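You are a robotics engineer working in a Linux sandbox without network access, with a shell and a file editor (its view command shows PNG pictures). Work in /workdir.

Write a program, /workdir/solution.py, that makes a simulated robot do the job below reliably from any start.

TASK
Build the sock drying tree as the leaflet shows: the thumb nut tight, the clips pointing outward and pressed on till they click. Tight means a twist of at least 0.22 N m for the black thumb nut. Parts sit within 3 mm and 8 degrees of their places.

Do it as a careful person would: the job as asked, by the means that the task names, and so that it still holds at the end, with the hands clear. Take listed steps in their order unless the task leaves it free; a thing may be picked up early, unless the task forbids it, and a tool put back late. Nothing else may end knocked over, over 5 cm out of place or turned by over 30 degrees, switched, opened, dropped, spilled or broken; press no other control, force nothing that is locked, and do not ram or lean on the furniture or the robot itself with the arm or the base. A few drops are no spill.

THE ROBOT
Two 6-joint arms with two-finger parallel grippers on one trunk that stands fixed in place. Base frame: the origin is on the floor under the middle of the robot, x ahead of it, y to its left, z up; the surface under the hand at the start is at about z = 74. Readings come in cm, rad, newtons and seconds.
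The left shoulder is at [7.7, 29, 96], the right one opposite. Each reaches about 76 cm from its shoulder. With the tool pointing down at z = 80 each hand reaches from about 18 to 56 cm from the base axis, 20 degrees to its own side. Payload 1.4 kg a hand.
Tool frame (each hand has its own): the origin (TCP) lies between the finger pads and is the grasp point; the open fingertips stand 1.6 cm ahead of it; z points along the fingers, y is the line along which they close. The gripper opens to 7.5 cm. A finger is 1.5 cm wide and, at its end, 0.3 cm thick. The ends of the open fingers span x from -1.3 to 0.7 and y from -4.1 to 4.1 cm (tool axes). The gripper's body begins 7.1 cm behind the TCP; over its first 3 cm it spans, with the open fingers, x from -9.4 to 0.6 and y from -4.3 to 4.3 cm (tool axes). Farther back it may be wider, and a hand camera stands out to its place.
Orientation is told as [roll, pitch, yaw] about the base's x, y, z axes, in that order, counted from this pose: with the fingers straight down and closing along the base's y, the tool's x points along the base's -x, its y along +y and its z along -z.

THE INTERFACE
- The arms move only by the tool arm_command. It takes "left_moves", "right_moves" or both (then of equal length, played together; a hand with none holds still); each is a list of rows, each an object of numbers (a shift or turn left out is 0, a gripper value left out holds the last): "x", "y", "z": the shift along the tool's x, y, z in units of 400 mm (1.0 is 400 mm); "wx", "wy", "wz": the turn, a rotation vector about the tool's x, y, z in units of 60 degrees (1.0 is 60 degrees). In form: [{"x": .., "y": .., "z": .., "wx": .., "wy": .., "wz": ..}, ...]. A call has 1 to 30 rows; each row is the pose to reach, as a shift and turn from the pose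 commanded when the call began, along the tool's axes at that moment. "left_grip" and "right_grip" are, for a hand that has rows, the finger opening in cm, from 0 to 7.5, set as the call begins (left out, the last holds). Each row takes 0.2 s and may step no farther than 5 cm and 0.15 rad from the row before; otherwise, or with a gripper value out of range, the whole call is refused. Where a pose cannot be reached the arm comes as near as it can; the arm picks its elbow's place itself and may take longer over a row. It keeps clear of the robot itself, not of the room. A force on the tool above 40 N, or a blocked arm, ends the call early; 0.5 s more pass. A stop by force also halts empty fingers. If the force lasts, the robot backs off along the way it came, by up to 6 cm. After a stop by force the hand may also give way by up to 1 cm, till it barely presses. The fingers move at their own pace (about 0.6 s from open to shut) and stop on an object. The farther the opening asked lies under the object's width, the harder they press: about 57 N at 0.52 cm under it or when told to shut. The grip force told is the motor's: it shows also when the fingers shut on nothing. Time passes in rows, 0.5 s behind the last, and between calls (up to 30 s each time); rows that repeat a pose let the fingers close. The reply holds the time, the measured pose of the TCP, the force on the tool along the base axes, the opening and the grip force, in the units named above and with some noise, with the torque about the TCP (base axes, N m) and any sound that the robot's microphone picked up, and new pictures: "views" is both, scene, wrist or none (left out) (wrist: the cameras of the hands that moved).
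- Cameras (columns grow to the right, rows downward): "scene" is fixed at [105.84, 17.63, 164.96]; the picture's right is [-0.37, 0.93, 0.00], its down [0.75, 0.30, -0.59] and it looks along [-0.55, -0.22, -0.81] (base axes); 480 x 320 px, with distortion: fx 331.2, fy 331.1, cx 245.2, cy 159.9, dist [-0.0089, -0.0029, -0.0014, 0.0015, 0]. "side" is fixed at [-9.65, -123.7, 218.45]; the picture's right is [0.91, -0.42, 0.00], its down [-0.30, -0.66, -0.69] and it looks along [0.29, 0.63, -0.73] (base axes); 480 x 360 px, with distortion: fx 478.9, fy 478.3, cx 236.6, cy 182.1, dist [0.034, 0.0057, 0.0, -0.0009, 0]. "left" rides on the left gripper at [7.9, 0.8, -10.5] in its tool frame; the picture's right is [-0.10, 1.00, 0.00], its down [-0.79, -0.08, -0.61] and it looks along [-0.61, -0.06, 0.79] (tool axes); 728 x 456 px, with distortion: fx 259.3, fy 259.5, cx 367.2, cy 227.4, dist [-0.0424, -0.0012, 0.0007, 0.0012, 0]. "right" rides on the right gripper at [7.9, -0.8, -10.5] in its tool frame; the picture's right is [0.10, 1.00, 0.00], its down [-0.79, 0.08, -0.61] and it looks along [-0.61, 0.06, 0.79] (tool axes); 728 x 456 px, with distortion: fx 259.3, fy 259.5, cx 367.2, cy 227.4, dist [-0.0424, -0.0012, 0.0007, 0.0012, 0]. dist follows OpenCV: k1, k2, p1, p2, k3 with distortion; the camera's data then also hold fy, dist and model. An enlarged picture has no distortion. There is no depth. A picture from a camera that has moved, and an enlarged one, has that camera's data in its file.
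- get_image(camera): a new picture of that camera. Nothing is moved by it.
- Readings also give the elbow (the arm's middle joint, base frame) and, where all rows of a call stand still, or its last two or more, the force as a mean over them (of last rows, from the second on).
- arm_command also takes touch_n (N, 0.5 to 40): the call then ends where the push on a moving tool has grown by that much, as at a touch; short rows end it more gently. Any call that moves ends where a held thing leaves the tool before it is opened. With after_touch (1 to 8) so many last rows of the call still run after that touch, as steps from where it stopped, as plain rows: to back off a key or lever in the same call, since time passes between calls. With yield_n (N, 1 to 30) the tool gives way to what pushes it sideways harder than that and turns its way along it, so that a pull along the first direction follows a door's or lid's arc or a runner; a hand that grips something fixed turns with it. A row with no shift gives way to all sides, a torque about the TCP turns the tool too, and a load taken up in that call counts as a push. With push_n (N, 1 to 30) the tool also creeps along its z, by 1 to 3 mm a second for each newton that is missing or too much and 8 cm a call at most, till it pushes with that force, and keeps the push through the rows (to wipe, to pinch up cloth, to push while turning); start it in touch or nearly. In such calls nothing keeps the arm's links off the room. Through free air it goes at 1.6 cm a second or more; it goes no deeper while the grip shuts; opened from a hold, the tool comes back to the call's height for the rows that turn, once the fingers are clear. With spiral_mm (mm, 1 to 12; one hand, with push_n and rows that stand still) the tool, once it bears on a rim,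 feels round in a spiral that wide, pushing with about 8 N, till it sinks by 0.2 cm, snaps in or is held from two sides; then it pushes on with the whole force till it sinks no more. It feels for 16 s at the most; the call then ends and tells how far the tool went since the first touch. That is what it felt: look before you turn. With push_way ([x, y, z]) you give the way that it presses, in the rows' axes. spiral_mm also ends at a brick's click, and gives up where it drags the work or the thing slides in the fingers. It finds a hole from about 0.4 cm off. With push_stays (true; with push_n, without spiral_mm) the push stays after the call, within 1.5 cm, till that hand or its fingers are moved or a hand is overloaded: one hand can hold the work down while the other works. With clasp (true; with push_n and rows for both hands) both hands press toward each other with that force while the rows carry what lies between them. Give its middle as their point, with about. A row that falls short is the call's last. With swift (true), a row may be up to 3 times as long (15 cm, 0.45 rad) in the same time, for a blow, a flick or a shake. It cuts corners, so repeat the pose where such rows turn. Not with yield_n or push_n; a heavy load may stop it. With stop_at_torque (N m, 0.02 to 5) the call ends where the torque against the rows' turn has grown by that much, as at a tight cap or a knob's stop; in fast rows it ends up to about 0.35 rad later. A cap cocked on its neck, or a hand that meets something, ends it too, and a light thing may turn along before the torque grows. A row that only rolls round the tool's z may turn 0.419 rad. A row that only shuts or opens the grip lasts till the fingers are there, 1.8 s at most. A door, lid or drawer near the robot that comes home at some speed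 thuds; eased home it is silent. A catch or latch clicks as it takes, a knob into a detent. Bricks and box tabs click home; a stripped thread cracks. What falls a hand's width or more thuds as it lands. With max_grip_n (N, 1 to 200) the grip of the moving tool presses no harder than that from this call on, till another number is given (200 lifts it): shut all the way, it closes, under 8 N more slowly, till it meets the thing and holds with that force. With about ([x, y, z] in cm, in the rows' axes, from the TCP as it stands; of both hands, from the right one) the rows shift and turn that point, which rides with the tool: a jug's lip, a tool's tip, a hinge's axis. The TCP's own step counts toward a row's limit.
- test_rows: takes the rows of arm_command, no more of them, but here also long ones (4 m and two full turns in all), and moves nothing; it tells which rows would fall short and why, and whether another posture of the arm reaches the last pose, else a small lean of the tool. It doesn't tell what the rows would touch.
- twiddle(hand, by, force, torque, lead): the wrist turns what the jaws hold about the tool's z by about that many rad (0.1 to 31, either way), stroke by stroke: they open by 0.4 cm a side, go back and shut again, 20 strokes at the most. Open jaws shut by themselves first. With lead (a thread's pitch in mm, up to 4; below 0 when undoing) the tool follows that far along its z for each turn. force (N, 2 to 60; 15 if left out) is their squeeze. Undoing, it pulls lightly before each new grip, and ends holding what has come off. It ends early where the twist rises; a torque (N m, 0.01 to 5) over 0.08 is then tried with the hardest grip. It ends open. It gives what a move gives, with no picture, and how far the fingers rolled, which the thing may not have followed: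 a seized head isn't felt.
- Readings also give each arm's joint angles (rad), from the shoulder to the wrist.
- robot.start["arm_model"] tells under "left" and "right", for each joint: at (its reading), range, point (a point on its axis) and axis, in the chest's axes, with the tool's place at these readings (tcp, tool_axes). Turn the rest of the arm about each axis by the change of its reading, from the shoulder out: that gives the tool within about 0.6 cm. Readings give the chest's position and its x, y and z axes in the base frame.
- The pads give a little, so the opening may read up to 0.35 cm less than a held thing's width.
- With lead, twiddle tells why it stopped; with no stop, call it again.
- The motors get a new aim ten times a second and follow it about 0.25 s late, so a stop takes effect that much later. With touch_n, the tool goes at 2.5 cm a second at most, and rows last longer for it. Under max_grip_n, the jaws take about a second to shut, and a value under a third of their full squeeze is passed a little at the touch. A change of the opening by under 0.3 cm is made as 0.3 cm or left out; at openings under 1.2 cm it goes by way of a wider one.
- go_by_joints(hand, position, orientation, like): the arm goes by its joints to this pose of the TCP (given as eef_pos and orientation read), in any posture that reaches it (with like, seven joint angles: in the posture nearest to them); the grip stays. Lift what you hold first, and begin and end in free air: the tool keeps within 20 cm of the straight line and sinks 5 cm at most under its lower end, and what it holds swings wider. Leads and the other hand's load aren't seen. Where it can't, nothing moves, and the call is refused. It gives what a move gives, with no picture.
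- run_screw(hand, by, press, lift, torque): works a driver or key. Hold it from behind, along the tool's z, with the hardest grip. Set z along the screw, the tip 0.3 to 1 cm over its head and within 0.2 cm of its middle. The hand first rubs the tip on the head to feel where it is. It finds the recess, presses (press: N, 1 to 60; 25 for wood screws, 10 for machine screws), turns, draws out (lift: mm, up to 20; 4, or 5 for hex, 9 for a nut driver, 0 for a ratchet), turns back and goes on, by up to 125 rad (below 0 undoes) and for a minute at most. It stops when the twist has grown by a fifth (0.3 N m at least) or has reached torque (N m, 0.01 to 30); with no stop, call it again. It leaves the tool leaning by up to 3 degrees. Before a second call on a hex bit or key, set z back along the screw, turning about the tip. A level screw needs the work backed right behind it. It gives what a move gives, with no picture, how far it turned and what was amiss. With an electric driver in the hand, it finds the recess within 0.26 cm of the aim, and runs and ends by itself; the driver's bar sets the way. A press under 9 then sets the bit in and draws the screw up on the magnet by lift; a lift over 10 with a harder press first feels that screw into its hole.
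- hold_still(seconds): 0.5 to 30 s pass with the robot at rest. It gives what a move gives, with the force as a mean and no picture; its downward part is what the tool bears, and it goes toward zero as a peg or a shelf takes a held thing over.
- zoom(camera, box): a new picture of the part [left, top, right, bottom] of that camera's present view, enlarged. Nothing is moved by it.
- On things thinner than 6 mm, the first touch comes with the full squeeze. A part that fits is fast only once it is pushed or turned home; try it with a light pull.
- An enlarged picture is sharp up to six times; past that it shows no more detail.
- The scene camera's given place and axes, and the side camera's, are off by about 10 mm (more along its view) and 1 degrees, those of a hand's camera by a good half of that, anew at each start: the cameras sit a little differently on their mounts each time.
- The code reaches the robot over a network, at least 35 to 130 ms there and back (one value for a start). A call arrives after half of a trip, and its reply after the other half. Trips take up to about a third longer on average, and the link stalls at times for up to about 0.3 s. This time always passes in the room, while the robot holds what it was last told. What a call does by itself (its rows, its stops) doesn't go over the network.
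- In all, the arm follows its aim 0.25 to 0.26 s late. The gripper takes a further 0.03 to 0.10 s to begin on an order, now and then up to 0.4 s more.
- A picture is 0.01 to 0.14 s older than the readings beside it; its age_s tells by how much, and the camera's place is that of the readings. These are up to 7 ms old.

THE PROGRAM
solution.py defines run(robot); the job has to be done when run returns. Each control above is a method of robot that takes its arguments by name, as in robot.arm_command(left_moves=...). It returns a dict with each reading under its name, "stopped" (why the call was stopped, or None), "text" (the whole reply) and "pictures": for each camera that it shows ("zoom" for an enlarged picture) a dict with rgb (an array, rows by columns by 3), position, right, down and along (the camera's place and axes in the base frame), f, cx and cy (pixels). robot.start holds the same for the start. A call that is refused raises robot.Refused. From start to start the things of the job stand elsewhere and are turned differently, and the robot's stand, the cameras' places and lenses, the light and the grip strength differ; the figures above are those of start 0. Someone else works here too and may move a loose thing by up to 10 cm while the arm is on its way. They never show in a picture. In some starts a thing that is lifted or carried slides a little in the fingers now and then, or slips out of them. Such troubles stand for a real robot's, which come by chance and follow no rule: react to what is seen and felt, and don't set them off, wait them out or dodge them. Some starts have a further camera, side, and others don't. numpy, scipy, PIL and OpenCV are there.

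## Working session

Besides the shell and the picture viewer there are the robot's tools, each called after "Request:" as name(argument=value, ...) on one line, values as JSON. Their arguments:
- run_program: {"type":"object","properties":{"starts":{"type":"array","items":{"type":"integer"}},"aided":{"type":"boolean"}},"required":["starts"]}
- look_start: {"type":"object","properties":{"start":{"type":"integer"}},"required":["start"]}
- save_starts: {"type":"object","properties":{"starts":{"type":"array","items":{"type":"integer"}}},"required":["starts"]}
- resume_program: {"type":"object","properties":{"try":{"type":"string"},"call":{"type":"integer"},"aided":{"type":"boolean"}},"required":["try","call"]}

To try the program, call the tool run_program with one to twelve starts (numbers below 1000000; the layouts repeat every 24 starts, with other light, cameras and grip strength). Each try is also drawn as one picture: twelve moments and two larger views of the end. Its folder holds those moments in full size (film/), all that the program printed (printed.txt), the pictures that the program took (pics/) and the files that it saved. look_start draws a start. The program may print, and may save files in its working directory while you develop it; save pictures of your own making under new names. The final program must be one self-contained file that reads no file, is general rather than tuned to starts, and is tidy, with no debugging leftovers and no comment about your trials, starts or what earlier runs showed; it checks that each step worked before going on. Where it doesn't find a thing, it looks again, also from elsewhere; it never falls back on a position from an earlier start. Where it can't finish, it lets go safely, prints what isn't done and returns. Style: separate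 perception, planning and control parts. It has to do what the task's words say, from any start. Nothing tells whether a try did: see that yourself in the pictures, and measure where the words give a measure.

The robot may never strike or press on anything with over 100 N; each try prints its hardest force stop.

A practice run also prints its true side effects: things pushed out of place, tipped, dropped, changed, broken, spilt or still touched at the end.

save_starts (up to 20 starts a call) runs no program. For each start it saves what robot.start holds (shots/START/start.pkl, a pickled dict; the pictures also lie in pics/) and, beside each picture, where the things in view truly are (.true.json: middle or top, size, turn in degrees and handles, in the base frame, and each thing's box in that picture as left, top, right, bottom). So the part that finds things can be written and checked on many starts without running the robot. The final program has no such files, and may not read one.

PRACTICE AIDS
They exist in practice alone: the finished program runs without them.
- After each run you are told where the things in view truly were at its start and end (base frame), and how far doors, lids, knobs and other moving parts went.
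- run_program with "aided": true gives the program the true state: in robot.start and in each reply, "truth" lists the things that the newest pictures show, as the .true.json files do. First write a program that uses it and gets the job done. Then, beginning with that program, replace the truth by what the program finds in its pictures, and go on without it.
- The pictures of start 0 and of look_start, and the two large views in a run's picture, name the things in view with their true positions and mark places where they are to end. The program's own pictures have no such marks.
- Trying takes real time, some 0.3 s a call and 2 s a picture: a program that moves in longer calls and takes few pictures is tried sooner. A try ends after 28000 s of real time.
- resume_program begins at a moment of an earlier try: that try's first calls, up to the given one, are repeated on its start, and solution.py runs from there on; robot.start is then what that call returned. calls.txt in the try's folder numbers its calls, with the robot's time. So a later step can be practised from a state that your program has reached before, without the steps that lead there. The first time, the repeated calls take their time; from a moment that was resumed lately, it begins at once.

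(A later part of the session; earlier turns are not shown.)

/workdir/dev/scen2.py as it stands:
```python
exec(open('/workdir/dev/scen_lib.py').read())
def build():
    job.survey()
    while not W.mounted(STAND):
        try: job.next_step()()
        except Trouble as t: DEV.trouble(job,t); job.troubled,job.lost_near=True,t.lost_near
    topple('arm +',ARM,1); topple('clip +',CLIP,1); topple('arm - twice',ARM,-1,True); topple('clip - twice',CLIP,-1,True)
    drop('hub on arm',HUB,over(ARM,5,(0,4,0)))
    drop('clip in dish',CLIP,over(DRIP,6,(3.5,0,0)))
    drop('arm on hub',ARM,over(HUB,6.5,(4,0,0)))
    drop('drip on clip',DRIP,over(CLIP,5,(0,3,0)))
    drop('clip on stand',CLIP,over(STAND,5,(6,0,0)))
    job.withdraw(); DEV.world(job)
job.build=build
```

Request:
run_program(starts=[1,3,5,7,9,11])

```text
start 1: the program ran to its end; ended at 897 s after 546 calls; force stops 0; side effects: none; picture: runs/031_start1/film.png
truly, at the start (base frame, cm): drying tree stand middle [43.7, -12.9, 83.1], turned 180.0 degrees; drip collar middle [54.6, -48.6, 75.5], turned -83.0 degrees; yellow hub middle [33.4, 31.2, 76.1], turned -84.0 degrees; green arm middle [45.2, 39.3, 74.7], turned 83.0 degrees; green arm middle [43.0, 2.0, 74.7], turned -68.0 degrees; green arm middle [71.4, 32.0, 74.7], turned -70.0 degrees; green arm middle [36.2, 12.7, 74.7], turned 27.0 degrees; green arm middle [56.5, -7.3, 74.7], turned -94.0 degrees; green arm middle [51.9, 23.7, 74.7], turned -102.0 degrees; blue clamp collar middle [52.1, 5.8, 75.2], turned 151.0 degrees; orange sock clip middle [27.0, -14.3, 74.6], turned 68.0 degrees; orange sock clip middle [53.1, -30.2, 74.6], turned 103.0 degrees; orange sock clip middle [28.1, -39.1, 74.6], turned 170.0 degrees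; orange sock clip middle [60.4, -25.4, 74.6], turned 51.0 degrees; orange sock clip middle [41.0, -56.3, 74.6], turned 1.0 degrees; orange sock clip middle [31.1, -28.4, 74.6], turned -3.0 degrees
truly, at the end (base frame, cm): drying tree stand middle [35.6, -2.6, 83.1], turned 177.0 degrees; drip collar middle [42.7, -20.3, 75.5], turned -100.0 degrees; yellow hub middle [35.4, 30.5, 76.1], turned -19.0 degrees; green arm middle [45.2, 39.3, 74.7], turned 83.0 degrees; green arm middle [56.4, 33.8, 74.7], turned -20.0 degrees; green arm middle [71.4, 32.0, 74.7], turned -70.0 degrees; green arm middle [35.3, 45.1, 74.7], turned 0.0 degrees; green arm middle [56.5, -7.3, 74.7], turned -94.0 degrees; green arm middle [51.7, 23.5, 74.7], turned -101.0 degrees; blue clamp collar middle [52.1, 5.8, 75.2], turned 151.0 degrees; orange sock clip middle [42.8, -32.5, 74.6], turned -19.0 degrees; orange sock clip middle [53.1, -30.2, 74.6], turned 103.0 degrees; orange sock clip middle [28.1, -39.1, 74.6], turned 170.0 degrees; orange sock clip middle [57.5, -23.2, 74.6], turned -39.0 degrees; orange sock clip middle [41.0, -56.3, 74.6], turned 1.0 degrees; orange sock clip middle [30.8, -30.6, 74.6], turned 14.0 degrees

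start 3: the program ran to its end; ended at 1053 s after 583 calls; force stops 0; side effects: none; picture: runs/031_start3/film.png
truly, at the start (base frame, cm): drying tree stand middle [36.0, -6.5, 83.1], turned -102.0 degrees; drip collar middle [24.2, -47.2, 75.5], turned -178.0 degrees; yellow hub middle [26.0, 38.3, 76.1], turned -41.0 degrees; green arm middle [20.5, -3.0, 74.7], turned -44.0 degrees; green arm middle [25.9, 15.4, 74.7], turned 71.0 degrees; green arm middle [51.8, 7.7, 74.7], turned -85.0 degrees; green arm middle [43.4, 21.8, 74.7], turned -114.0 degrees; green arm middle [49.8, 27.5, 74.7], turned -89.0 degrees; green arm middle [58.5, 32.5, 74.7], turned -110.0 degrees; blue clamp collar middle [43.0, 33.5, 75.2], turned 99.0 degrees; orange sock clip middle [18.9, 6.8, 74.6], turned 50.0 degrees; orange sock clip middle [32.2, 10.9, 74.6], turned 81.0 degrees; orange sock clip middle [33.4, -31.0, 74.6], turned -14.0 degrees; orange sock clip middle [37.8, 8.6, 74.6], turned 154.0 degrees; orange sock clip middle [38.6, -22.9, 74.6], turned -76.0 degrees; orange sock clip middle [57.0, -35.7, 74.6], turned -179.0 degrees
truly, at the end (base frame, cm): drying tree stand middle [34.6, -1.0, 83.1], turned -97.0 degrees; drip collar middle [24.8, -22.9, 75.5], turned -30.0 degrees; yellow hub middle [28.3, 37.2, 76.1], turned -77.0 degrees; green arm middle [22.5, 22.4, 74.7], turned 63.0 degrees; green arm middle [24.9, 15.7, 74.7], turned 71.0 degrees; green arm middle [51.8, 7.7, 74.7], turned -85.0 degrees; green arm middle [43.4, 21.8, 74.7], turned -114.0 degrees; green arm middle [39.4, 50.0, 74.7], turned 43.0 degrees; green arm middle [58.5, 32.5, 74.7], turned -110.0 degrees; blue clamp collar middle [43.0, 33.5, 75.2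], turned 99.0 degrees; orange sock clip middle [27.3, 51.2, 74.6], turned 123.0 degrees; orange sock clip middle [49.4, -27.4, 74.6], turned 3.0 degrees; orange sock clip middle [38.5, -42.9, 74.6], turned 3.0 degrees; orange sock clip middle [33.9, 28.4, 74.6], turned -156.0 degrees; orange sock clip middle [38.7, -22.9, 74.6], turned -75.0 degrees; orange sock clip middle [57.0, -35.7, 74.6], turned -179.0 degrees

start 5: the program ran to its end; ended at 1203 s after 631 calls; force stops 0; side effects: none; picture: runs/031_start5/film.png
truly, at the start (base frame, cm): drying tree stand middle [50.0, -17.0, 83.1], turned -90.0 degrees; drip collar middle [56.6, -62.4, 75.5], turned -5.0 degrees; yellow hub middle [39.1, 9.6, 76.1], turned -128.0 degrees; green arm middle [36.3, -24.8, 74.7], turned -101.0 degrees; green arm middle [33.4, -7.3, 74.7], turned -69.0 degrees; green arm middle [65.9, 15.8, 74.7], turned 19.0 degrees; green arm middle [53.3, 3.0, 74.7], turned -102.0 degrees; green arm middle [62.7, -2.1, 74.7], turned 50.0 degrees; green arm middle [63.5, -23.3, 74.7], turned -87.0 degrees; blue clamp collar middle [53.8, 13.9, 75.2], turned -173.0 degrees; orange sock clip middle [43.9, -31.9, 74.6], turned 100.0 degrees; orange sock clip middle [55.8, -32.2, 74.6], turned -157.0 degrees; orange sock clip middle [46.4, -51.1, 74.6], turned -14.0 degrees; orange sock clip middle [66.8, -38.9, 74.6], turned -91.0 degrees; orange sock clip middle [34.5, -40.3, 74.6], turned 101.0 degrees; orange sock clip middle [48.0, -43.2, 74.6], turned 91.0 degrees
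truly, at the end (base frame, cm): drying tree stand middle [36.4, -4.7, 83.1], turned -92.0 degrees; drip collar middle [51.7, -15.7, 75.5], turned 89.0 degrees; yellow hub middle [42.8, 23.5, 76.1], turned -100.0 degrees; green arm middle [40.0, -60.0, 74.7], turned -20.0 degrees; green arm middle [54.6, -36.6, 74.7], turned -20.0 degrees; green arm middle [65.9, 15.8, 74.7], turned 19.0 degrees; green arm middle [43.6, 29.7, 75.2], turned -180.0 degrees; green arm middle [54.6, -27.5, 74.7], turned 20.0 degrees; green arm middle [63.5, -23.3, 74.7], turned -87.0 degrees; blue clamp collar middle [53.8, 13.9, 75.2], turned -173.0 degrees; orange sock clip middle [43.9, -31.9, 74.6], turned 100.0 degrees; orange sock clip middle [55.8, -32.2, 74.6], turned -157.0 degrees; orange sock clip middle [40.0, -48.0, 74.6], turned 1.0 degrees; orange sock clip middle [66.8, -38.9, 74.6], turned -91.0 degrees; orange sock clip middle [34.5, -40.3, 74.6], turned 101.0 degrees; orange sock clip middle [48.0, -43.2, 74.6], turned 91.0 degrees

start 7: the program ran to its end; ended at 1020 s after 580 calls; force stops 0; side effects: none; picture: runs/031_start7/film.png
truly, at the start (base frame, cm): drying tree stand middle [50.0, -2.0, 83.1], turned -90.0 degrees; drip collar middle [58.0, -35.3, 75.5], turned -67.0 degrees; yellow hub middle [37.7, 43.6, 76.1], turned -55.0 degrees; green arm middle [36.3, 16.2, 74.7], turned 138.0 degrees; green arm middle [61.0, 22.8, 74.7], turned -62.0 degrees; green arm middle [44.4, 18.5, 74.7], turned 81.0 degrees; green arm middle [38.1, 4.0, 74.7], turned 104.0 degrees; green arm middle [57.8, 12.2, 74.7], turned 141.0 degrees; green arm middle [56.4, 43.9, 74.7], turned 179.0 degrees; blue clamp collar middle [55.6, 32.9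, 75.2], turned 118.0 degrees; orange sock clip middle [40.3, -29.5, 74.6], turned -51.0 degrees; orange sock clip middle [45.7, -15.3, 74.6], turned 99.0 degrees; orange sock clip middle [35.9, -10.9, 74.6], turned 149.0 degrees; orange sock clip middle [43.9, -36.5, 74.6], turned 154.0 degrees; orange sock clip middle [70.4, -24.7, 74.6], turned 47.0 degrees; orange sock clip middle [36.8, -17.2, 74.6], turned -148.0 degrees
truly, at the end (base frame, cm): drying tree stand middle [36.8, -3.2, 83.1], turned -105.0 degrees; drip collar middle [57.8, -36.0, 75.5], turned -134.0 degrees; yellow hub middle [40.3, 38.7, 76.1], turned -140.0 degrees; green arm middle [36.3, 16.2, 74.7], turned 138.0 degrees; green arm middle [61.0, 22.8, 74.7], turned -62.0 degrees; green arm middle [46.6, 21.4, 74.7], turned 21.0 degrees; green arm middle [55.1, -21.1, 74.7], turned 20.0 degrees; green arm middle [36.9, 51.1, 74.7], turned -139.0 degrees; green arm middle [56.4, 43.9, 74.7], turned 179.0 degrees; blue clamp collar middle [55.8, 34.2, 75.2], turned 116.0 degrees; orange sock clip middle [40.3, -29.5, 74.6], turned -51.0 degrees; orange sock clip middle [45.8, -45.1, 74.6], turned -20.0 degrees; orange sock clip middle [37.2, 26.8, 74.6], turned 160.0 degrees; orange sock clip middle [43.9, -36.5, 74.6], turned 154.0 degrees; orange sock clip middle [70.4, -24.7, 74.6], turned 47.0 degrees; orange sock clip middle [36.9, -47.9, 74.6], turned -120.0 degrees

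start 9: the program ran to its end; ended at 1092 s after 605 calls; force stops 0; side effects: none; picture: runs/031_start9/film.png
truly, at the start (base frame, cm): drying tree stand middle [42.7, -8.5, 83.1], turned 87.0 degrees; drip collar middle [52.3, -52.4, 75.5], turned 113.0 degrees; yellow hub middle [30.5, 22.3, 76.1], turned 122.0 degrees; green arm middle [24.8, 5.3, 74.7], turned 9.0 degrees; green arm middle [28.6, -7.2, 74.7], turned -58.0 degrees; green arm middle [37.2, 6.5, 74.7], turned 99.0 degrees; green arm middle [41.9, 6.2, 74.7], turned -93.0 degrees; green arm middle [56.0, 6.1, 74.7], turned 170.0 degrees; green arm middle [57.4, 14.4, 74.7], turned -130.0 degrees; blue clamp collar middle [56.1, 26.5, 75.2], turned 67.0 degrees; orange sock clip middle [45.9, -32.7, 74.6], turned 76.0 degrees; orange sock clip middle [33.6, -42.9, 74.6], turned 115.0 degrees; orange sock clip middle [42.4, -21.9, 74.6], turned -100.0 degrees; orange sock clip middle [60.8, -40.8, 74.6], turned -8.0 degrees; orange sock clip middle [21.8, -43.3, 74.6], turned -69.0 degrees; orange sock clip middle [54.5, -22.1, 74.6], turned 137.0 degrees
truly, at the end (base frame, cm): drying tree stand middle [36.6, -0.9, 83.1], turned 86.0 degrees; drip collar middle [47.9, -45.6, 75.5], turned -158.0 degrees; yellow hub middle [32.5, 19.5, 76.1], turned 123.0 degrees; green arm middle [29.1, 31.7, 74.7], turned 5.0 degrees; green arm middle [43.7, 31.9, 74.7], turned -18.0 degrees; green arm middle [29.5, -32.0, 74.7], turned -37.0 degrees; green arm middle [47.0, 22.3, 74.7], turned -36.0 degrees; green arm middle [56.0, 6.1, 74.7], turned 170.0 degrees; green arm middle [57.4, 14.4, 74.7], turned -130.0 degrees; blue clamp collar middle [56.1, 26.5, 75.2],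 turned 67.0 degrees; orange sock clip middle [44.4, -30.9, 74.6], turned 5.0 degrees; orange sock clip middle [33.6, -42.9, 74.6], turned 115.0 degrees; orange sock clip middle [42.4, -21.9, 74.6], turned -100.0 degrees; orange sock clip middle [44.9, -42.3, 75.0], turned 38.0 degrees; orange sock clip middle [21.8, -43.3, 74.6], turned -69.0 degrees; orange sock clip middle [54.5, -22.1, 74.6], turned 137.0 degrees

start 11: the program ran to its end; ended at 985 s after 591 calls; force stops 0; side effects: none; picture: runs/031_start11/film.png
truly, at the start (base frame, cm): drying tree stand middle [52.7, -1.9, 83.1], turned 77.0 degrees; drip collar middle [48.7, -42.1, 75.5], turned -119.0 degrees; yellow hub middle [29.1, 39.3, 76.1], turned 160.0 degrees; green arm middle [46.7, 19.3, 74.7], turned -106.0 degrees; green arm middle [44.2, 39.3, 74.7], turned -86.0 degrees; green arm middle [34.4, -6.5, 74.7], turned -167.0 degrees; green arm middle [33.6, 0.6, 74.7], turned -1.0 degrees; green arm middle [47.2, 10.6, 74.7], turned -179.0 degrees; green arm middle [57.1, 41.6, 74.7], turned -160.0 degrees; blue clamp collar middle [55.3, 27.0, 75.2], turned 150.0 degrees; orange sock clip middle [54.6, -25.0, 74.6], turned 92.0 degrees; orange sock clip middle [40.4, -27.2, 74.6], turned -84.0 degrees; orange sock clip middle [26.6, -14.5, 74.6], turned -104.0 degrees; orange sock clip middle [51.4, -18.2, 74.6], turned 1.0 degrees; orange sock clip middle [34.8, -16.3, 74.6], turned 47.0 degrees; orange sock clip middle [71.7, -31.3, 74.6], turned 146.0 degrees
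truly, at the end (base frame, cm): drying tree stand middle [35.3, -2.7, 83.1], turned 74.0 degrees; drip collar middle [51.2, -25.6, 76.6], turned -100.0 degrees; yellow hub middle [34.7, 48.6, 76.1], turned -179.0 degrees; green arm middle [46.7, 19.3, 74.7], turned -106.0 degrees; green arm middle [44.5, 39.1, 74.7], turned -91.0 degrees; green arm middle [44.7, -26.3, 74.7], turned -79.0 degrees; green arm middle [39.5, 40.0, 74.7], turned 44.0 degrees; green arm middle [47.2, 10.6, 74.7], turned -179.0 degrees; green arm middle [57.1, 41.6, 74.7], turned -160.0 degrees; blue clamp collar middle [55.3, 27.0, 75.2], turned 150.0 degrees; orange sock clip middle [54.5, -25.0, 74.6], turned 92.0 degrees; orange sock clip middle [40.4, -27.2, 74.6], turned -84.0 degrees; orange sock clip middle [35.9, -35.1, 74.6], turned -99.0 degrees; orange sock clip middle [51.4, -18.2, 74.6], turned 1.0 degrees; orange sock clip middle [45.1, -38.2, 74.6], turned -21.0 degrees; orange sock clip middle [71.7, -31.3, 74.6], turned 146.0 degrees
```

```bash
cd /workdir && cat > dev/sc.py <<'E'
import sys,glob,re
for run in sorted(glob.glob('/workdir/runs/'+sys.argv[1]+'*')):
    out=run[-11:]
    for l in open(run+'/dbg/log.txt'):
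        if '##' not in l: continue
        n,t=l.split('##',1); t=t.strip(); n=n.strip()
        if t.startswith('SCENARIO'): out+=f'\n  {n} {t[9:]}:'
        elif t.startswith('grasp'): w=t.split(); out+=f" {w[1][:4]}/{float(w[-3]):.0f}"
        elif t.startswith('put down'): out+='v'
        elif t.startswith(('TOPPLED','SKIPPED')): out+=' '+t
        elif t.startswith('DROP'): out+=' DROP'
        elif t.startswith('wire'): out+=' W'
        elif t.startswith('TROUBLE'): out+=f" !{n}({t[8:].split('[')[0].strip()})"
        elif t.startswith('SETTLED') and t!='SETTLED missing [] askew []': out+=' '+t
        elif t.startswith(('gone','surplus')): out+=f' {t.split("[")[0].strip()}@{n}'
    print(out)
E
python3 dev/sc.py 031
```

```text
/031_start1 clip/5v arm/5v stan/10
  148 arm +: arm/0v surplus clip@163 surplus clip@163 TOPPLED [92] !176(the arm is not as it was seen) arm/90v
  200 clip +: clip/0v TOPPLED []
  218 arm - twice: arm/0v TOPPLED [91] arm/90v TOPPLED [91] arm/90v
  284 clip - twice: clip/0v TOPPLED [] TOPPLED []
  304 hub on arm: hub/5 DROP hub/0v
  347 clip in dish: clip/20 !352(the clip is not as it was seen) W clip/15v
  373 arm on hub: arm/5 DROP !395(the arm is not as it was seen) arm/180v arm/90 !428(the arm is not as it was seen) arm/90 !437(the arm is not as it was seen) arm/90v
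  461 drip on clip: drip/5 DROP drip/5v
  502 clip on stand: clip/5 DROP !522(the clip is not as it was seen) clip/5v
031_start11 clip/5v arm/5v arm/0v clip/0v stan/30
  184 arm +: arm/0v TOPPLED [91] !210(the arm is not as it was seen) arm/90 !219(the arm is not as it was seen) !226(the arm is not as it was seen) arm/90 !235(the arm is not as it was seen) !241(the arm is not as it was seen) arm/90 !250(the arm is not as it was seen) SETTLED missing [] askew ['arm']
  251 clip +: clip/0v TOPPLED [92] !278(the arm is not as it was seen) arm/90 !287(the arm is not as it was seen) !293(the arm is not as it was seen) arm/90 !302(the arm is not as it was seen) !309(the arm is not as it was seen) arm/90v
  333 arm - twice: arm/0v TOPPLED [90] arm/90v TOPPLED [90] arm/90v
  397 clip - twice: clip/0v TOPPLED [] TOPPLED []
  417 hub on arm: hub/5 DROP hub/5v
  457 clip in dish: clip/5 DROP W clip/90 !480(the clip is not as it was seen) W clip/90 !489(the clip is not as it was seen) W clip/90v
  515 arm on hub: arm/5 DROP
  530 drip on clip: drip/5 DROP
  548 clip on stand: clip/5 DROP clip/5v
/031_start3 gone clip@33 clip/5v clip/5v arm/5v clip/35 !154(the clip is not as it was seen) clip/40 !174(the clip doesn't show in the left hand)v stan/10
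  200 arm +: arm/0v TOPPLED [92] arm/90v
  248 clip +: clip/0v TOPPLED [91] !270(the clip is not as it was seen) !276(the clip is not as it was seen) W clip/90v
  302 arm - twice: arm/0v TOPPLED [90] !331(the arm is not as it was seen) arm/90v
  356 clip - twice: clip/0v TOPPLED [] TOPPLED []
  375 hub on arm: hub/5 DROP hub/10v
  421 clip in dish: clip/5 DROP W clip/20v
  461 arm on hub: arm/5 DROP !485(the arm is not as it was seen) arm/90v
  509 drip on clip: drip/5 DROP drip/5v
  545 clip on stand: clip/5 DROP clip/0v
/031_start5 hub/5v surplus clip@108 arm/5 gone arm@117 !117(the arm is not as it was seen) arm/5v surplus clip@132 arm/30v stan/15
  177 arm +: arm/0v TOPPLED [92] arm/90v arm/90v arm/90v arm/90v arm/90v arm/90v arm/90v
  368 clip +: clip/0v TOPPLED []
  387 arm - twice: arm/0v TOPPLED [89] arm/90v TOPPLED [89] arm/90v
  454 clip - twice: clip/0v TOPPLED [] TOPPLED []
  474 hub on arm: hub/25 DROP hub/35v
  515 clip in dish: SKIPPED
  515 arm on hub: arm/10 DROP
  533 drip on clip: drip/5 DROP !555(the drip collar is not as it was seen) drip/0v
  579 clip on stand: clip/5 DROP !603(the clip is not as it was seen) W !607(the clip is not as it was seen) W clip/90v
/031_start7 arm/5v clip/0v clip/0v clip/10v stan/25
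  185 arm +: arm/0v TOPPLED [91] arm/90v
  231 clip +: clip/0v TOPPLED []
  252 arm - twice: arm/0v TOPPLED [90] arm/90v TOPPLED [90] arm/90v arm/90 gone arm@329v
  348 clip - twice: clip/0v TOPPLED [] TOPPLED []
  368 hub on arm: hub/5 DROP hub/5v
  414 clip in dish: clip/15 DROP clip/90v
  453 arm on hub: arm/5 DROP !473(the arm is not as it was seen) arm/90v
  496 drip on clip: drip/5 DROP drip/5v
  537 clip on stand: clip/5 DROP clip/5v
/031_start9 arm/5v arm/5v arm/0v arm/20v stan/10
  184 arm +: arm/0v TOPPLED [91] arm/90v
  227 clip +: clip/0v TOPPLED []
  246 arm - twice: arm/0v TOPPLED [91] arm/90v TOPPLED [180] arm/180vv arm/90v
  339 clip - twice: clip/0v TOPPLED [90] W clip/90 !366(the clip is not as it was seen) W !370(the clip is not as it was seen) W clip/90v
  393 hub on arm: hub/5 DROP hub/0v
  432 clip in dish: clip/15 DROP
  449 arm on hub: arm/5 DROP arm/90v
  495 drip on clip: drip/5 DROP gone clip@515 drip/0v !546(the clip is not as it was seen)
  550 clip on stand: clip/5 DROP clip/5 !577(the clip is not as it was seen) !581(the clip is not as it was seen) clip/5v
```

```bash
cd /workdir && cat dev/cfg.py && wc -l src/*.py && cat build.py && ls runs | tail -20
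```

```text
RESUME='/workdir/dev/resume.pkl'
STOP=None
TROUBLES=25
EXTRA='/workdir/dev/scen2.py'
   118 src/a_geom.py
   120 src/b_shape.py
   201 src/c_parts.py
   113 src/d_robot.py
   381 src/e_vision.py
   181 src/f_world.py
   255 src/g_eyes.py
   412 src/h_plan.py
   173 src/i_hand.py
   549 src/j_job.py
  2503 total
#!/usr/bin/env python3
import sys,glob,re
final='final' in sys.argv
text=''.join(open(f).read() for f in sorted(glob.glob('/workdir/src/*.py')))
if final:
    text=''.join(l for l in text.splitlines(True) if not l.rstrip().endswith('# dev'))
else:
    text=text.replace('import itertools\n','import itertools\nimport sys; sys.path.insert(0,"/workdir/dev")\nfrom devtools import DEV; DEV.G=globals()\n',1)
open('/workdir/solution.py','w').write(text)
if not final: open('/workdir/dev/sol.py','w').write(text)
compile(text,'solution.py','exec')
028_start13
028_start14
028_start15
028_start16
028_start17
028_start18
028_start19
028_start21
028_start22
028_start23
028_start4
028_start8
029_start13
030_start13
031_start1
031_start11
031_start3
031_start5
031_start7
031_start9
```

```bash
cd /workdir && cat src/g_eyes.py
```

```text
NUDGED = ((0.7, 0.7, 0), np.array([0, 0, 8]) * DEG)     # moves that a thing may have made, along and about the base's axes
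SHOVED = ((4, 4, 0), np.array([0, 0, 20]) * DEG)
FALLEN = ((2, 2, 1.2), np.array([12, 12, 15]) * DEG)
DRIFTED = ((0.04, 0.04, 0.03), np.array([0.1, 0.1, 0.5]) * DEG)
SETTLED = ((0.08, 0.08, 0.08), np.array([1, 1, 3]) * DEG)
COCKED = ((0.3, 0.3, 0.3), np.array([5, 5, 8]) * DEG)
LAID = ((0.8, 0.8, 0.01), np.array([0.05, 0.05, 4]) * DEG)


class Eyes:
    """Takes pictures with the hands' cameras and keeps the world up to date with them."""

    def __init__(self, robot, world):
        self.robot, self.world = robot, world
        self.gains = {name: colour_gain([robot.start["pictures"][name]]) for name in SIDES}

    def lens(self, hand, tool=None):
        """The hand's camera, where it is now or where it would be with the tool at a pose."""
        tool = hand.tool if tool is None else tool
        return Lens(self.robot.start["pictures"][hand.name], tool @ self.world.mounts[hand.name])

    def _view(self, hand, picture):
        hand.note_camera(camera_pose(picture))
        return View(picture, self.lens(hand).place, self.gains[hand.name])

    def wide_picture(self, hand):
        DEV.call()  # dev
        return self.robot.get_image(camera=hand.name)["pictures"][hand.name]

    def closeup(self, hand, points, slack):
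        """An enlarged view of these points with some room round them; None if they don't show."""
        lens = self.lens(hand)
        pixels = lens.pixels(points)
        shown = lens.shows(pixels)
        if shown.mean() < 0.25:
            return None
        room = slack * lens.focal[0] / np.median(lens.local(points)[shown, 2]) + 3
        low, high = pixels[shown].min(0) - room, pixels[shown].max(0) + room
        size = lens.size * np.clip(((high - low) / lens.size).max(), 1 / 6, 0.98)
        corner = np.clip((low + high - size) / 2, 0, lens.size - size)
        DEV.call()  # dev
        return self._view(hand, self.robot.zoom(camera=hand.name, box=np.r_[corner, corner + size].round(1).tolist())["pictures"]["zoom"])

    def blockers(self, hand, without=None, tool=None):
        tool = hand.tool if tool is None else tool
        found = [(hand_shape(round(hand.width, 2)), tool)]
        found += [(thing.kind.shape, thing.place) for thing in self.world.things if thing is not without]
        if hand.held and hand.held is not without:
            found.append((hand.held.kind.shape, tool @ hand.held.place))
        return found

    def sight_fingers(self, hand):
        """Finds out how the camera sits on the hand."""
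        shape, spread = hand_shape(round(hand.width, 2)), self.world.spread(hand.name, hand.q)
        view = self.closeup(hand, apply(hand.tool, shape.points), 0.5)
        starts = [hand.tool @ pose(shift) for shift in np.vstack([np.zeros(3), np.eye(3), -np.eye(3)]) * 0.6]
        fit = Fitter(view, shape, []).fit(hand.tool, spread, starts)
        DEV.fit("fingers", view, shape, hand.tool, spread, [], starts, fit)  # dev
        if fit.exact:
            self.world.learn(hand.name, hand.q, fit)
        return fit.exact

    def sight(self, hand, thing, starts=(), move=None, mover=None):
        """Measures a thing where it is believed to be; failing that, allows for a move of it, or of what carries it.

        Returns the fit if it is good.
        """
        world, shape = self.world, thing.kind.shape
        spread = world.spread(hand.name, hand.q, thing)
        slack = min(1.5, 0.5 + 2 * math.sqrt(spread[:2, :2].trace())) + (move[0][0] if move else 0)
        view = self.closeup(hand, apply(thing.place, thing.kind.probes), slack)
        if view is None:
            return None
        fitter = Fitter(view, shape, self.blockers(hand, thing))
        fit = fitter.fit(thing.place, spread, starts)
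        DEV.fit(thing.kind.name, view, shape, thing.place, spread, fitter.blockers, starts, fit)  # dev
        if move and not fit.exact:
            unmoved = world.covariance.copy()
            world.doubt(mover or thing, *move)
            wider = fitter.fit(thing.place, world.spread(hand.name, hand.q, thing), thing.kind.lookalikes(thing.place))
            DEV.fit(thing.kind.name + " moved", view, shape, thing.place, world.spread(hand.name, hand.q, thing), fitter.blockers, thing.kind.lookalikes(thing.place), wider)  # dev
            if wider.good and wider.merit > fit.merit + 0.1:
                fit = wider
            else:
                world.covariance = unmoved
        if not fit.good:
            return None
        world.learn(hand.name, hand.q, fit, thing)
        if thing in world.loose(CLIP) and fit.exact and wire_is_under(view, fit.place, fitter.blockers):
            DEV.log("wire is under")  # dev
            thing.place = thing.place @ CLIP_ON_ITS_BACK
        return fit

    def examine(self, hand, thing):
        """Measures a loose thing from close by. It is forgotten if it isn't there, and replaced if it lies in another way."""
        fit = self.sight(hand, thing, move=NUDGED)
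        if not fit or fit.match < 0.9:
            other = self._fit_fallen(hand, thing.kind, thing.middle, math.atan2(*thing.place[1::-1, 0]), 1.5, thing)
            if not fit or other and other.match > fit.match + 0.1 and not lies_flat(other.place):
                self.world.things.remove(thing)
                self._register_fallen(hand, thing.kind, other)

    def sight_held(self, hand):
        """Measures how the held part sits in the fingers, where it shows. It can slide along them and swing between them."""
        held, tool = hand.held, hand.tool
        shape, guess = held.kind.shape, tool @ held.place
        view = self.closeup(hand, apply(guess, held.kind.probes), 0.8)
        if view is None:
            return False
        fitter, pad = Fitter(view, shape, self.blockers(hand, held)), apply(inverse(held.place), (0, 0, PAD))
        carry = lever(guess[:3, 3] - apply(guess, pad))
        spread = carry @ spread_of(tool, (0.1, 0.06, 0.06), np.array([1, 1, 1.5]) * DEG) @ carry.T
        fit = fitter.fit(tool @ held.expected, spread)
        DEV.fit("held " + held.kind.name, view, shape, tool @ held.expected, spread, fitter.blockers, None, fit)  # dev
        if fit.seen < 6 and held.measured:
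            return True
        if not (fit.exact and fit.outline > 0.85):
            starts = held.kind.lookalikes(guess) + [turned_about(guess, pad, angle * DEG * tool[:3, 1]) for angle in (-25, -12, 12, 25)]
            starts += [guess @ pose((along, 0, 0)) for along in (-1.1, 1.1) if held.kind.slender]
            spread = carry @ spread_of(tool, (0.4, 0.08, 0.4), np.array([2, 8, 5]) * DEG) @ carry.T
            wider = fitter.fit(guess, spread, starts)
            DEV.fit("held swung " + held.kind.name, view, shape, guess, spread, fitter.blockers, starts, wider)  # dev
            if wider.good and wider.merit > fit.merit + 0.1 and (not fit.good or fitter.gap(fit.place, wider.place) > 0.06):
                fit, held.measured = wider, False
        if fit.good:
            turn = 0 if held.kind.period else -yaw_of(inverse(guess) @ fit.place)
            held.place = inverse(tool) @ fit.place @ upright((0, 0, 0), turn)
            held.expected, held.measured = held.expected if held.measured else held.place, True
        return fit.good

    def hex_scores(self, hand, stand, yaws):
        view = self.closeup(hand, apply(stand.place, np.linspace(POST_TOP, HEX_TOP, 9)[:, None] * UP), 0.8)
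        scores = hex_scores(view, stand.place, yaws, self.blockers(hand, stand)) if view else np.zeros(len(yaws))
        DEV.hexagon(view, stand, yaws, scores, self.blockers(hand, stand))  # dev
        return scores

    def covered(self, hand, view, things):
        """The part of a view that the hand, its load and these things take up."""
        shapes = [(hand_shape(round(hand.width, 2)), hand.tool)] + [(thing.kind.shape, thing.place) for thing in things]
        shapes += [(hand.held.kind.shape, hand.load)] if hand.held else []
        return cv2.dilate(np.max([view.silhouette(shape, place) for shape, place in shapes], 0), np.ones((7, 7)))

    def glance(self, hand, picture=None, again=0):
        """Brings the loose things in line with a wide view, which it returns: measures new ones, and so many known ones again."""
        view, matched = self._view(hand, picture or self.wide_picture(hand)), []
        covered = self.covered(hand, view, [thing for thing in self.world.things if thing.mounted])
        even_if_cut = {STAND, DRIP, HUB}.intersection(self.world.missing) - {hand.held and hand.held.kind}
        found = [patch for kind in KINDS if len(self.world.mounted(kind)) < kind.count for patch in patches(view, kind, covered)
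                 if patch.on_table and patch.has_size(0.6) and (patch.whole or kind in even_if_cut)]
        DEV.glance(view, covered, found)  # dev
        for patch in sorted(found, key=lambda each: (each.kind.count, -each.kind.length)):
            kind, middle = patch.kind, self.lens(hand).on_level(patch.pixel[None], TABLE + patch.kind.middle[2])[0]
            if not within_reach(middle):
                continue
            thing = self._known(hand, kind, middle, patch.yaw, matched)
            if thing is None:
                thing = self._register(hand, kind, middle, patch.yaw)
            elif again > 0 and (kind.count == 1 or thing.sightings < 3):
                again -= 1
                if not self.sight(hand, thing, [thing.place, shifted(thing.place, (middle - thing.middle) * (1, 1, 0))]):
                    thing = self._register(hand, kind, middle, patch.yaw) or thing
            matched += [thing] if thing else []
        self._forget_absent(hand, view, covered, matched)
        return view

    def search(self, hand):
        """Looks for missing parts on the table, and then on other parts and in the tree."""
        view, world = self.glance(hand), self.world
        floors = [(TABLE + 0.7, lambda point: within_reach(point) and world.table.from_edge(point) > -1)]
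        floors += [(hub.place[2, 3] + 1.7, lambda point: apart(point, hub.middle) < 14) for hub in world.mounted(HUB)]
        for kind, (level, bears) in itertools.product(world.missing, floors):
            known = self.covered(hand, view, [thing for thing in world.things if thing.kind is kind])
            for patch in sorted(patches(view, kind, known, level), key=lambda each: abs(each.length - 1.1))[:4]:
                middle = view.on_level(patch.pixel[None], level + kind.middle[2])[0]
                if kind in world.missing and patch.has_size(0.3 if kind.slender else 0.55) and bears(middle):
                    slack = 1.5 + max(0, 1 - patch.length) * kind.length / 2
                    self._register_fallen(hand, kind, self._fit_fallen(hand, kind, middle, patch.yaw, slack))

    def _fit_fallen(self, hand, kind, middle, yaw, slack, without=None):
        """A convincing fit of a part that lies in any way about a middle, if there is one."""
        starts, spread = kind.tumbles(middle, yaw), spread_of(np.eye(4), *FALLEN)
        view = self.closeup(hand, np.vstack([apply(start, kind.probes) for start in starts]), slack)
        if view is None:
            return None
        fitter = Fitter(view, kind.shape, self.blockers(hand, without))
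        fit = Fitter(view, kind.shape, fitter.blockers[:1]).fit(starts[0], spread, starts)
        fit = fitter.fit(fit.place, spread, kind.lookalikes(fit.place))
        DEV.fit("fallen " + kind.name, view, kind.shape, starts[0], spread, fitter.blockers, starts, fit)  # dev
        points, others = apply(fit.place, kind.probes), self.world.blocks([without])
        height = points[:, 2].min() - TABLE
        borne = -0.8 < height < 1.2 or height > 0 and others and distances(points, others).min() < 1.2
        return fit if fit.good and fit.match > 0.78 and fit.seen > 1.5 * kind.length and borne else None

    def _register_fallen(self, hand, kind, fit):
        if fit:
            self.world.learn(hand.name, hand.q, fit, self.world.add(kind, fit.place, *FALLEN))

    def _known(self, hand, kind, middle, yaw, matched):
        lens = self.lens(hand)
        for thing in sorted(self.world.loose(kind), key=lambda each: apart(each.middle, middle)):
            doubt = math.sqrt(self.world.spread(hand.name, hand.q, thing)[:2, :2].trace())
            aligned = not kind.slender or abs(heading(yaw + math.pi / 2) @ thing.place[:3, 0]) < math.sin(25 * DEG)
            seen_at = lens.on_level(lens.pixels([thing.middle]), middle[2])[0]
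            if thing not in matched and aligned and apart(seen_at, middle) < 1.5 + 0.08 * kind.length + 2.5 * doubt:
                return thing
        return None

    def _register(self, hand, kind, middle, yaw):
        places = [upright((*middle[:2], TABLE), each) @ pose((-kind.middle[0], 0, 0)) for each in (yaw, yaw + math.pi)]
        starts = places if kind.slender else kind.lookalikes(places[0])
        thing = self.world.add(kind, starts[0], (5, 5, 0.01), np.array([0.05, 0.05, 15]) * DEG)
        view = self.closeup(hand, np.vstack([apply(start, kind.probes) for start in starts]), 1.2)
        spread = self.world.spread(hand.name, hand.q, thing)
        fitter = view and Fitter(view, kind.shape, self.blockers(hand, thing))
        fit = view and fitter.fit(starts[0], spread, starts)
        DEV.fit("new " + kind.name, view, kind.shape, starts[0], spread, fitter and fitter.blockers, starts, fit)  # dev
        if not (fit and fit.good and fit.outline > 0.65 and apart(apply(fit.place, kind.middle), middle) < 2 + kind.length / 2):
            self.world.things.remove(thing)
            return None
        thing.place = upright((*fit.place[:2, 3], TABLE), yaw_of(fit.place))
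        self.world.learn(hand.name, hand.q, fit, thing)
        for twin in self.world.loose(kind):
            if twin is not thing and apart(twin.middle, thing.middle) < 2.0:
                self.world.things.remove(twin)
        return thing

    def _forget_absent(self, hand, view, covered, matched):
        lens, table = self.lens(hand), view.mask("table")
        for thing in self.world.loose():
            pixels = lens.pixels((apply(thing.place, thing.kind.probes) + thing.middle) / 2)
            sure = self.world.spread(hand.name, hand.q, thing)[:2, :2].trace() < 0.3 ** 2
            if thing not in matched and sure and lens.shows(pixels).all() and not looked_up(covered, pixels).any():
                if looked_up(table, pixels).mean() > 0.85:
                    DEV.log("gone", thing.kind.name, thing.middle)  # dev
                    self.world.things.remove(thing)
        for kind in KINDS:
            held = hand.held is not None and hand.held.kind is kind
            spare = len(self.world.loose(kind)) + len(self.world.mounted(kind)) + held - kind.count
            fresh = [thing for thing in matched if thing.kind is kind and thing.sightings == 1]
            unseen = [thing for thing in self.world.loose(kind) if thing not in matched]
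            unseen.sort(key=lambda thing: min((apart(thing.middle, each.middle) for each in fresh), default=0))
            for thing in unseen[:max(0, spare)]:
                DEV.log("surplus", thing.kind.name, thing.middle)  # dev
                self.world.things.remove(thing)

    def map_table(self, shots):
        """From wide pictures, each with its hand and that hand's readings."""
        views = []
        for hand, q, picture in shots:
            tool = self.world.tool(hand.name, q)
            view = View(picture, self.lens(hand, tool).place, self.gains[hand.name])
            views.append((view, cv2.dilate(view.silhouette(hand_shape(OPEN), tool), np.ones((7, 7)))))
        self.world.table = TableMap(views)
```

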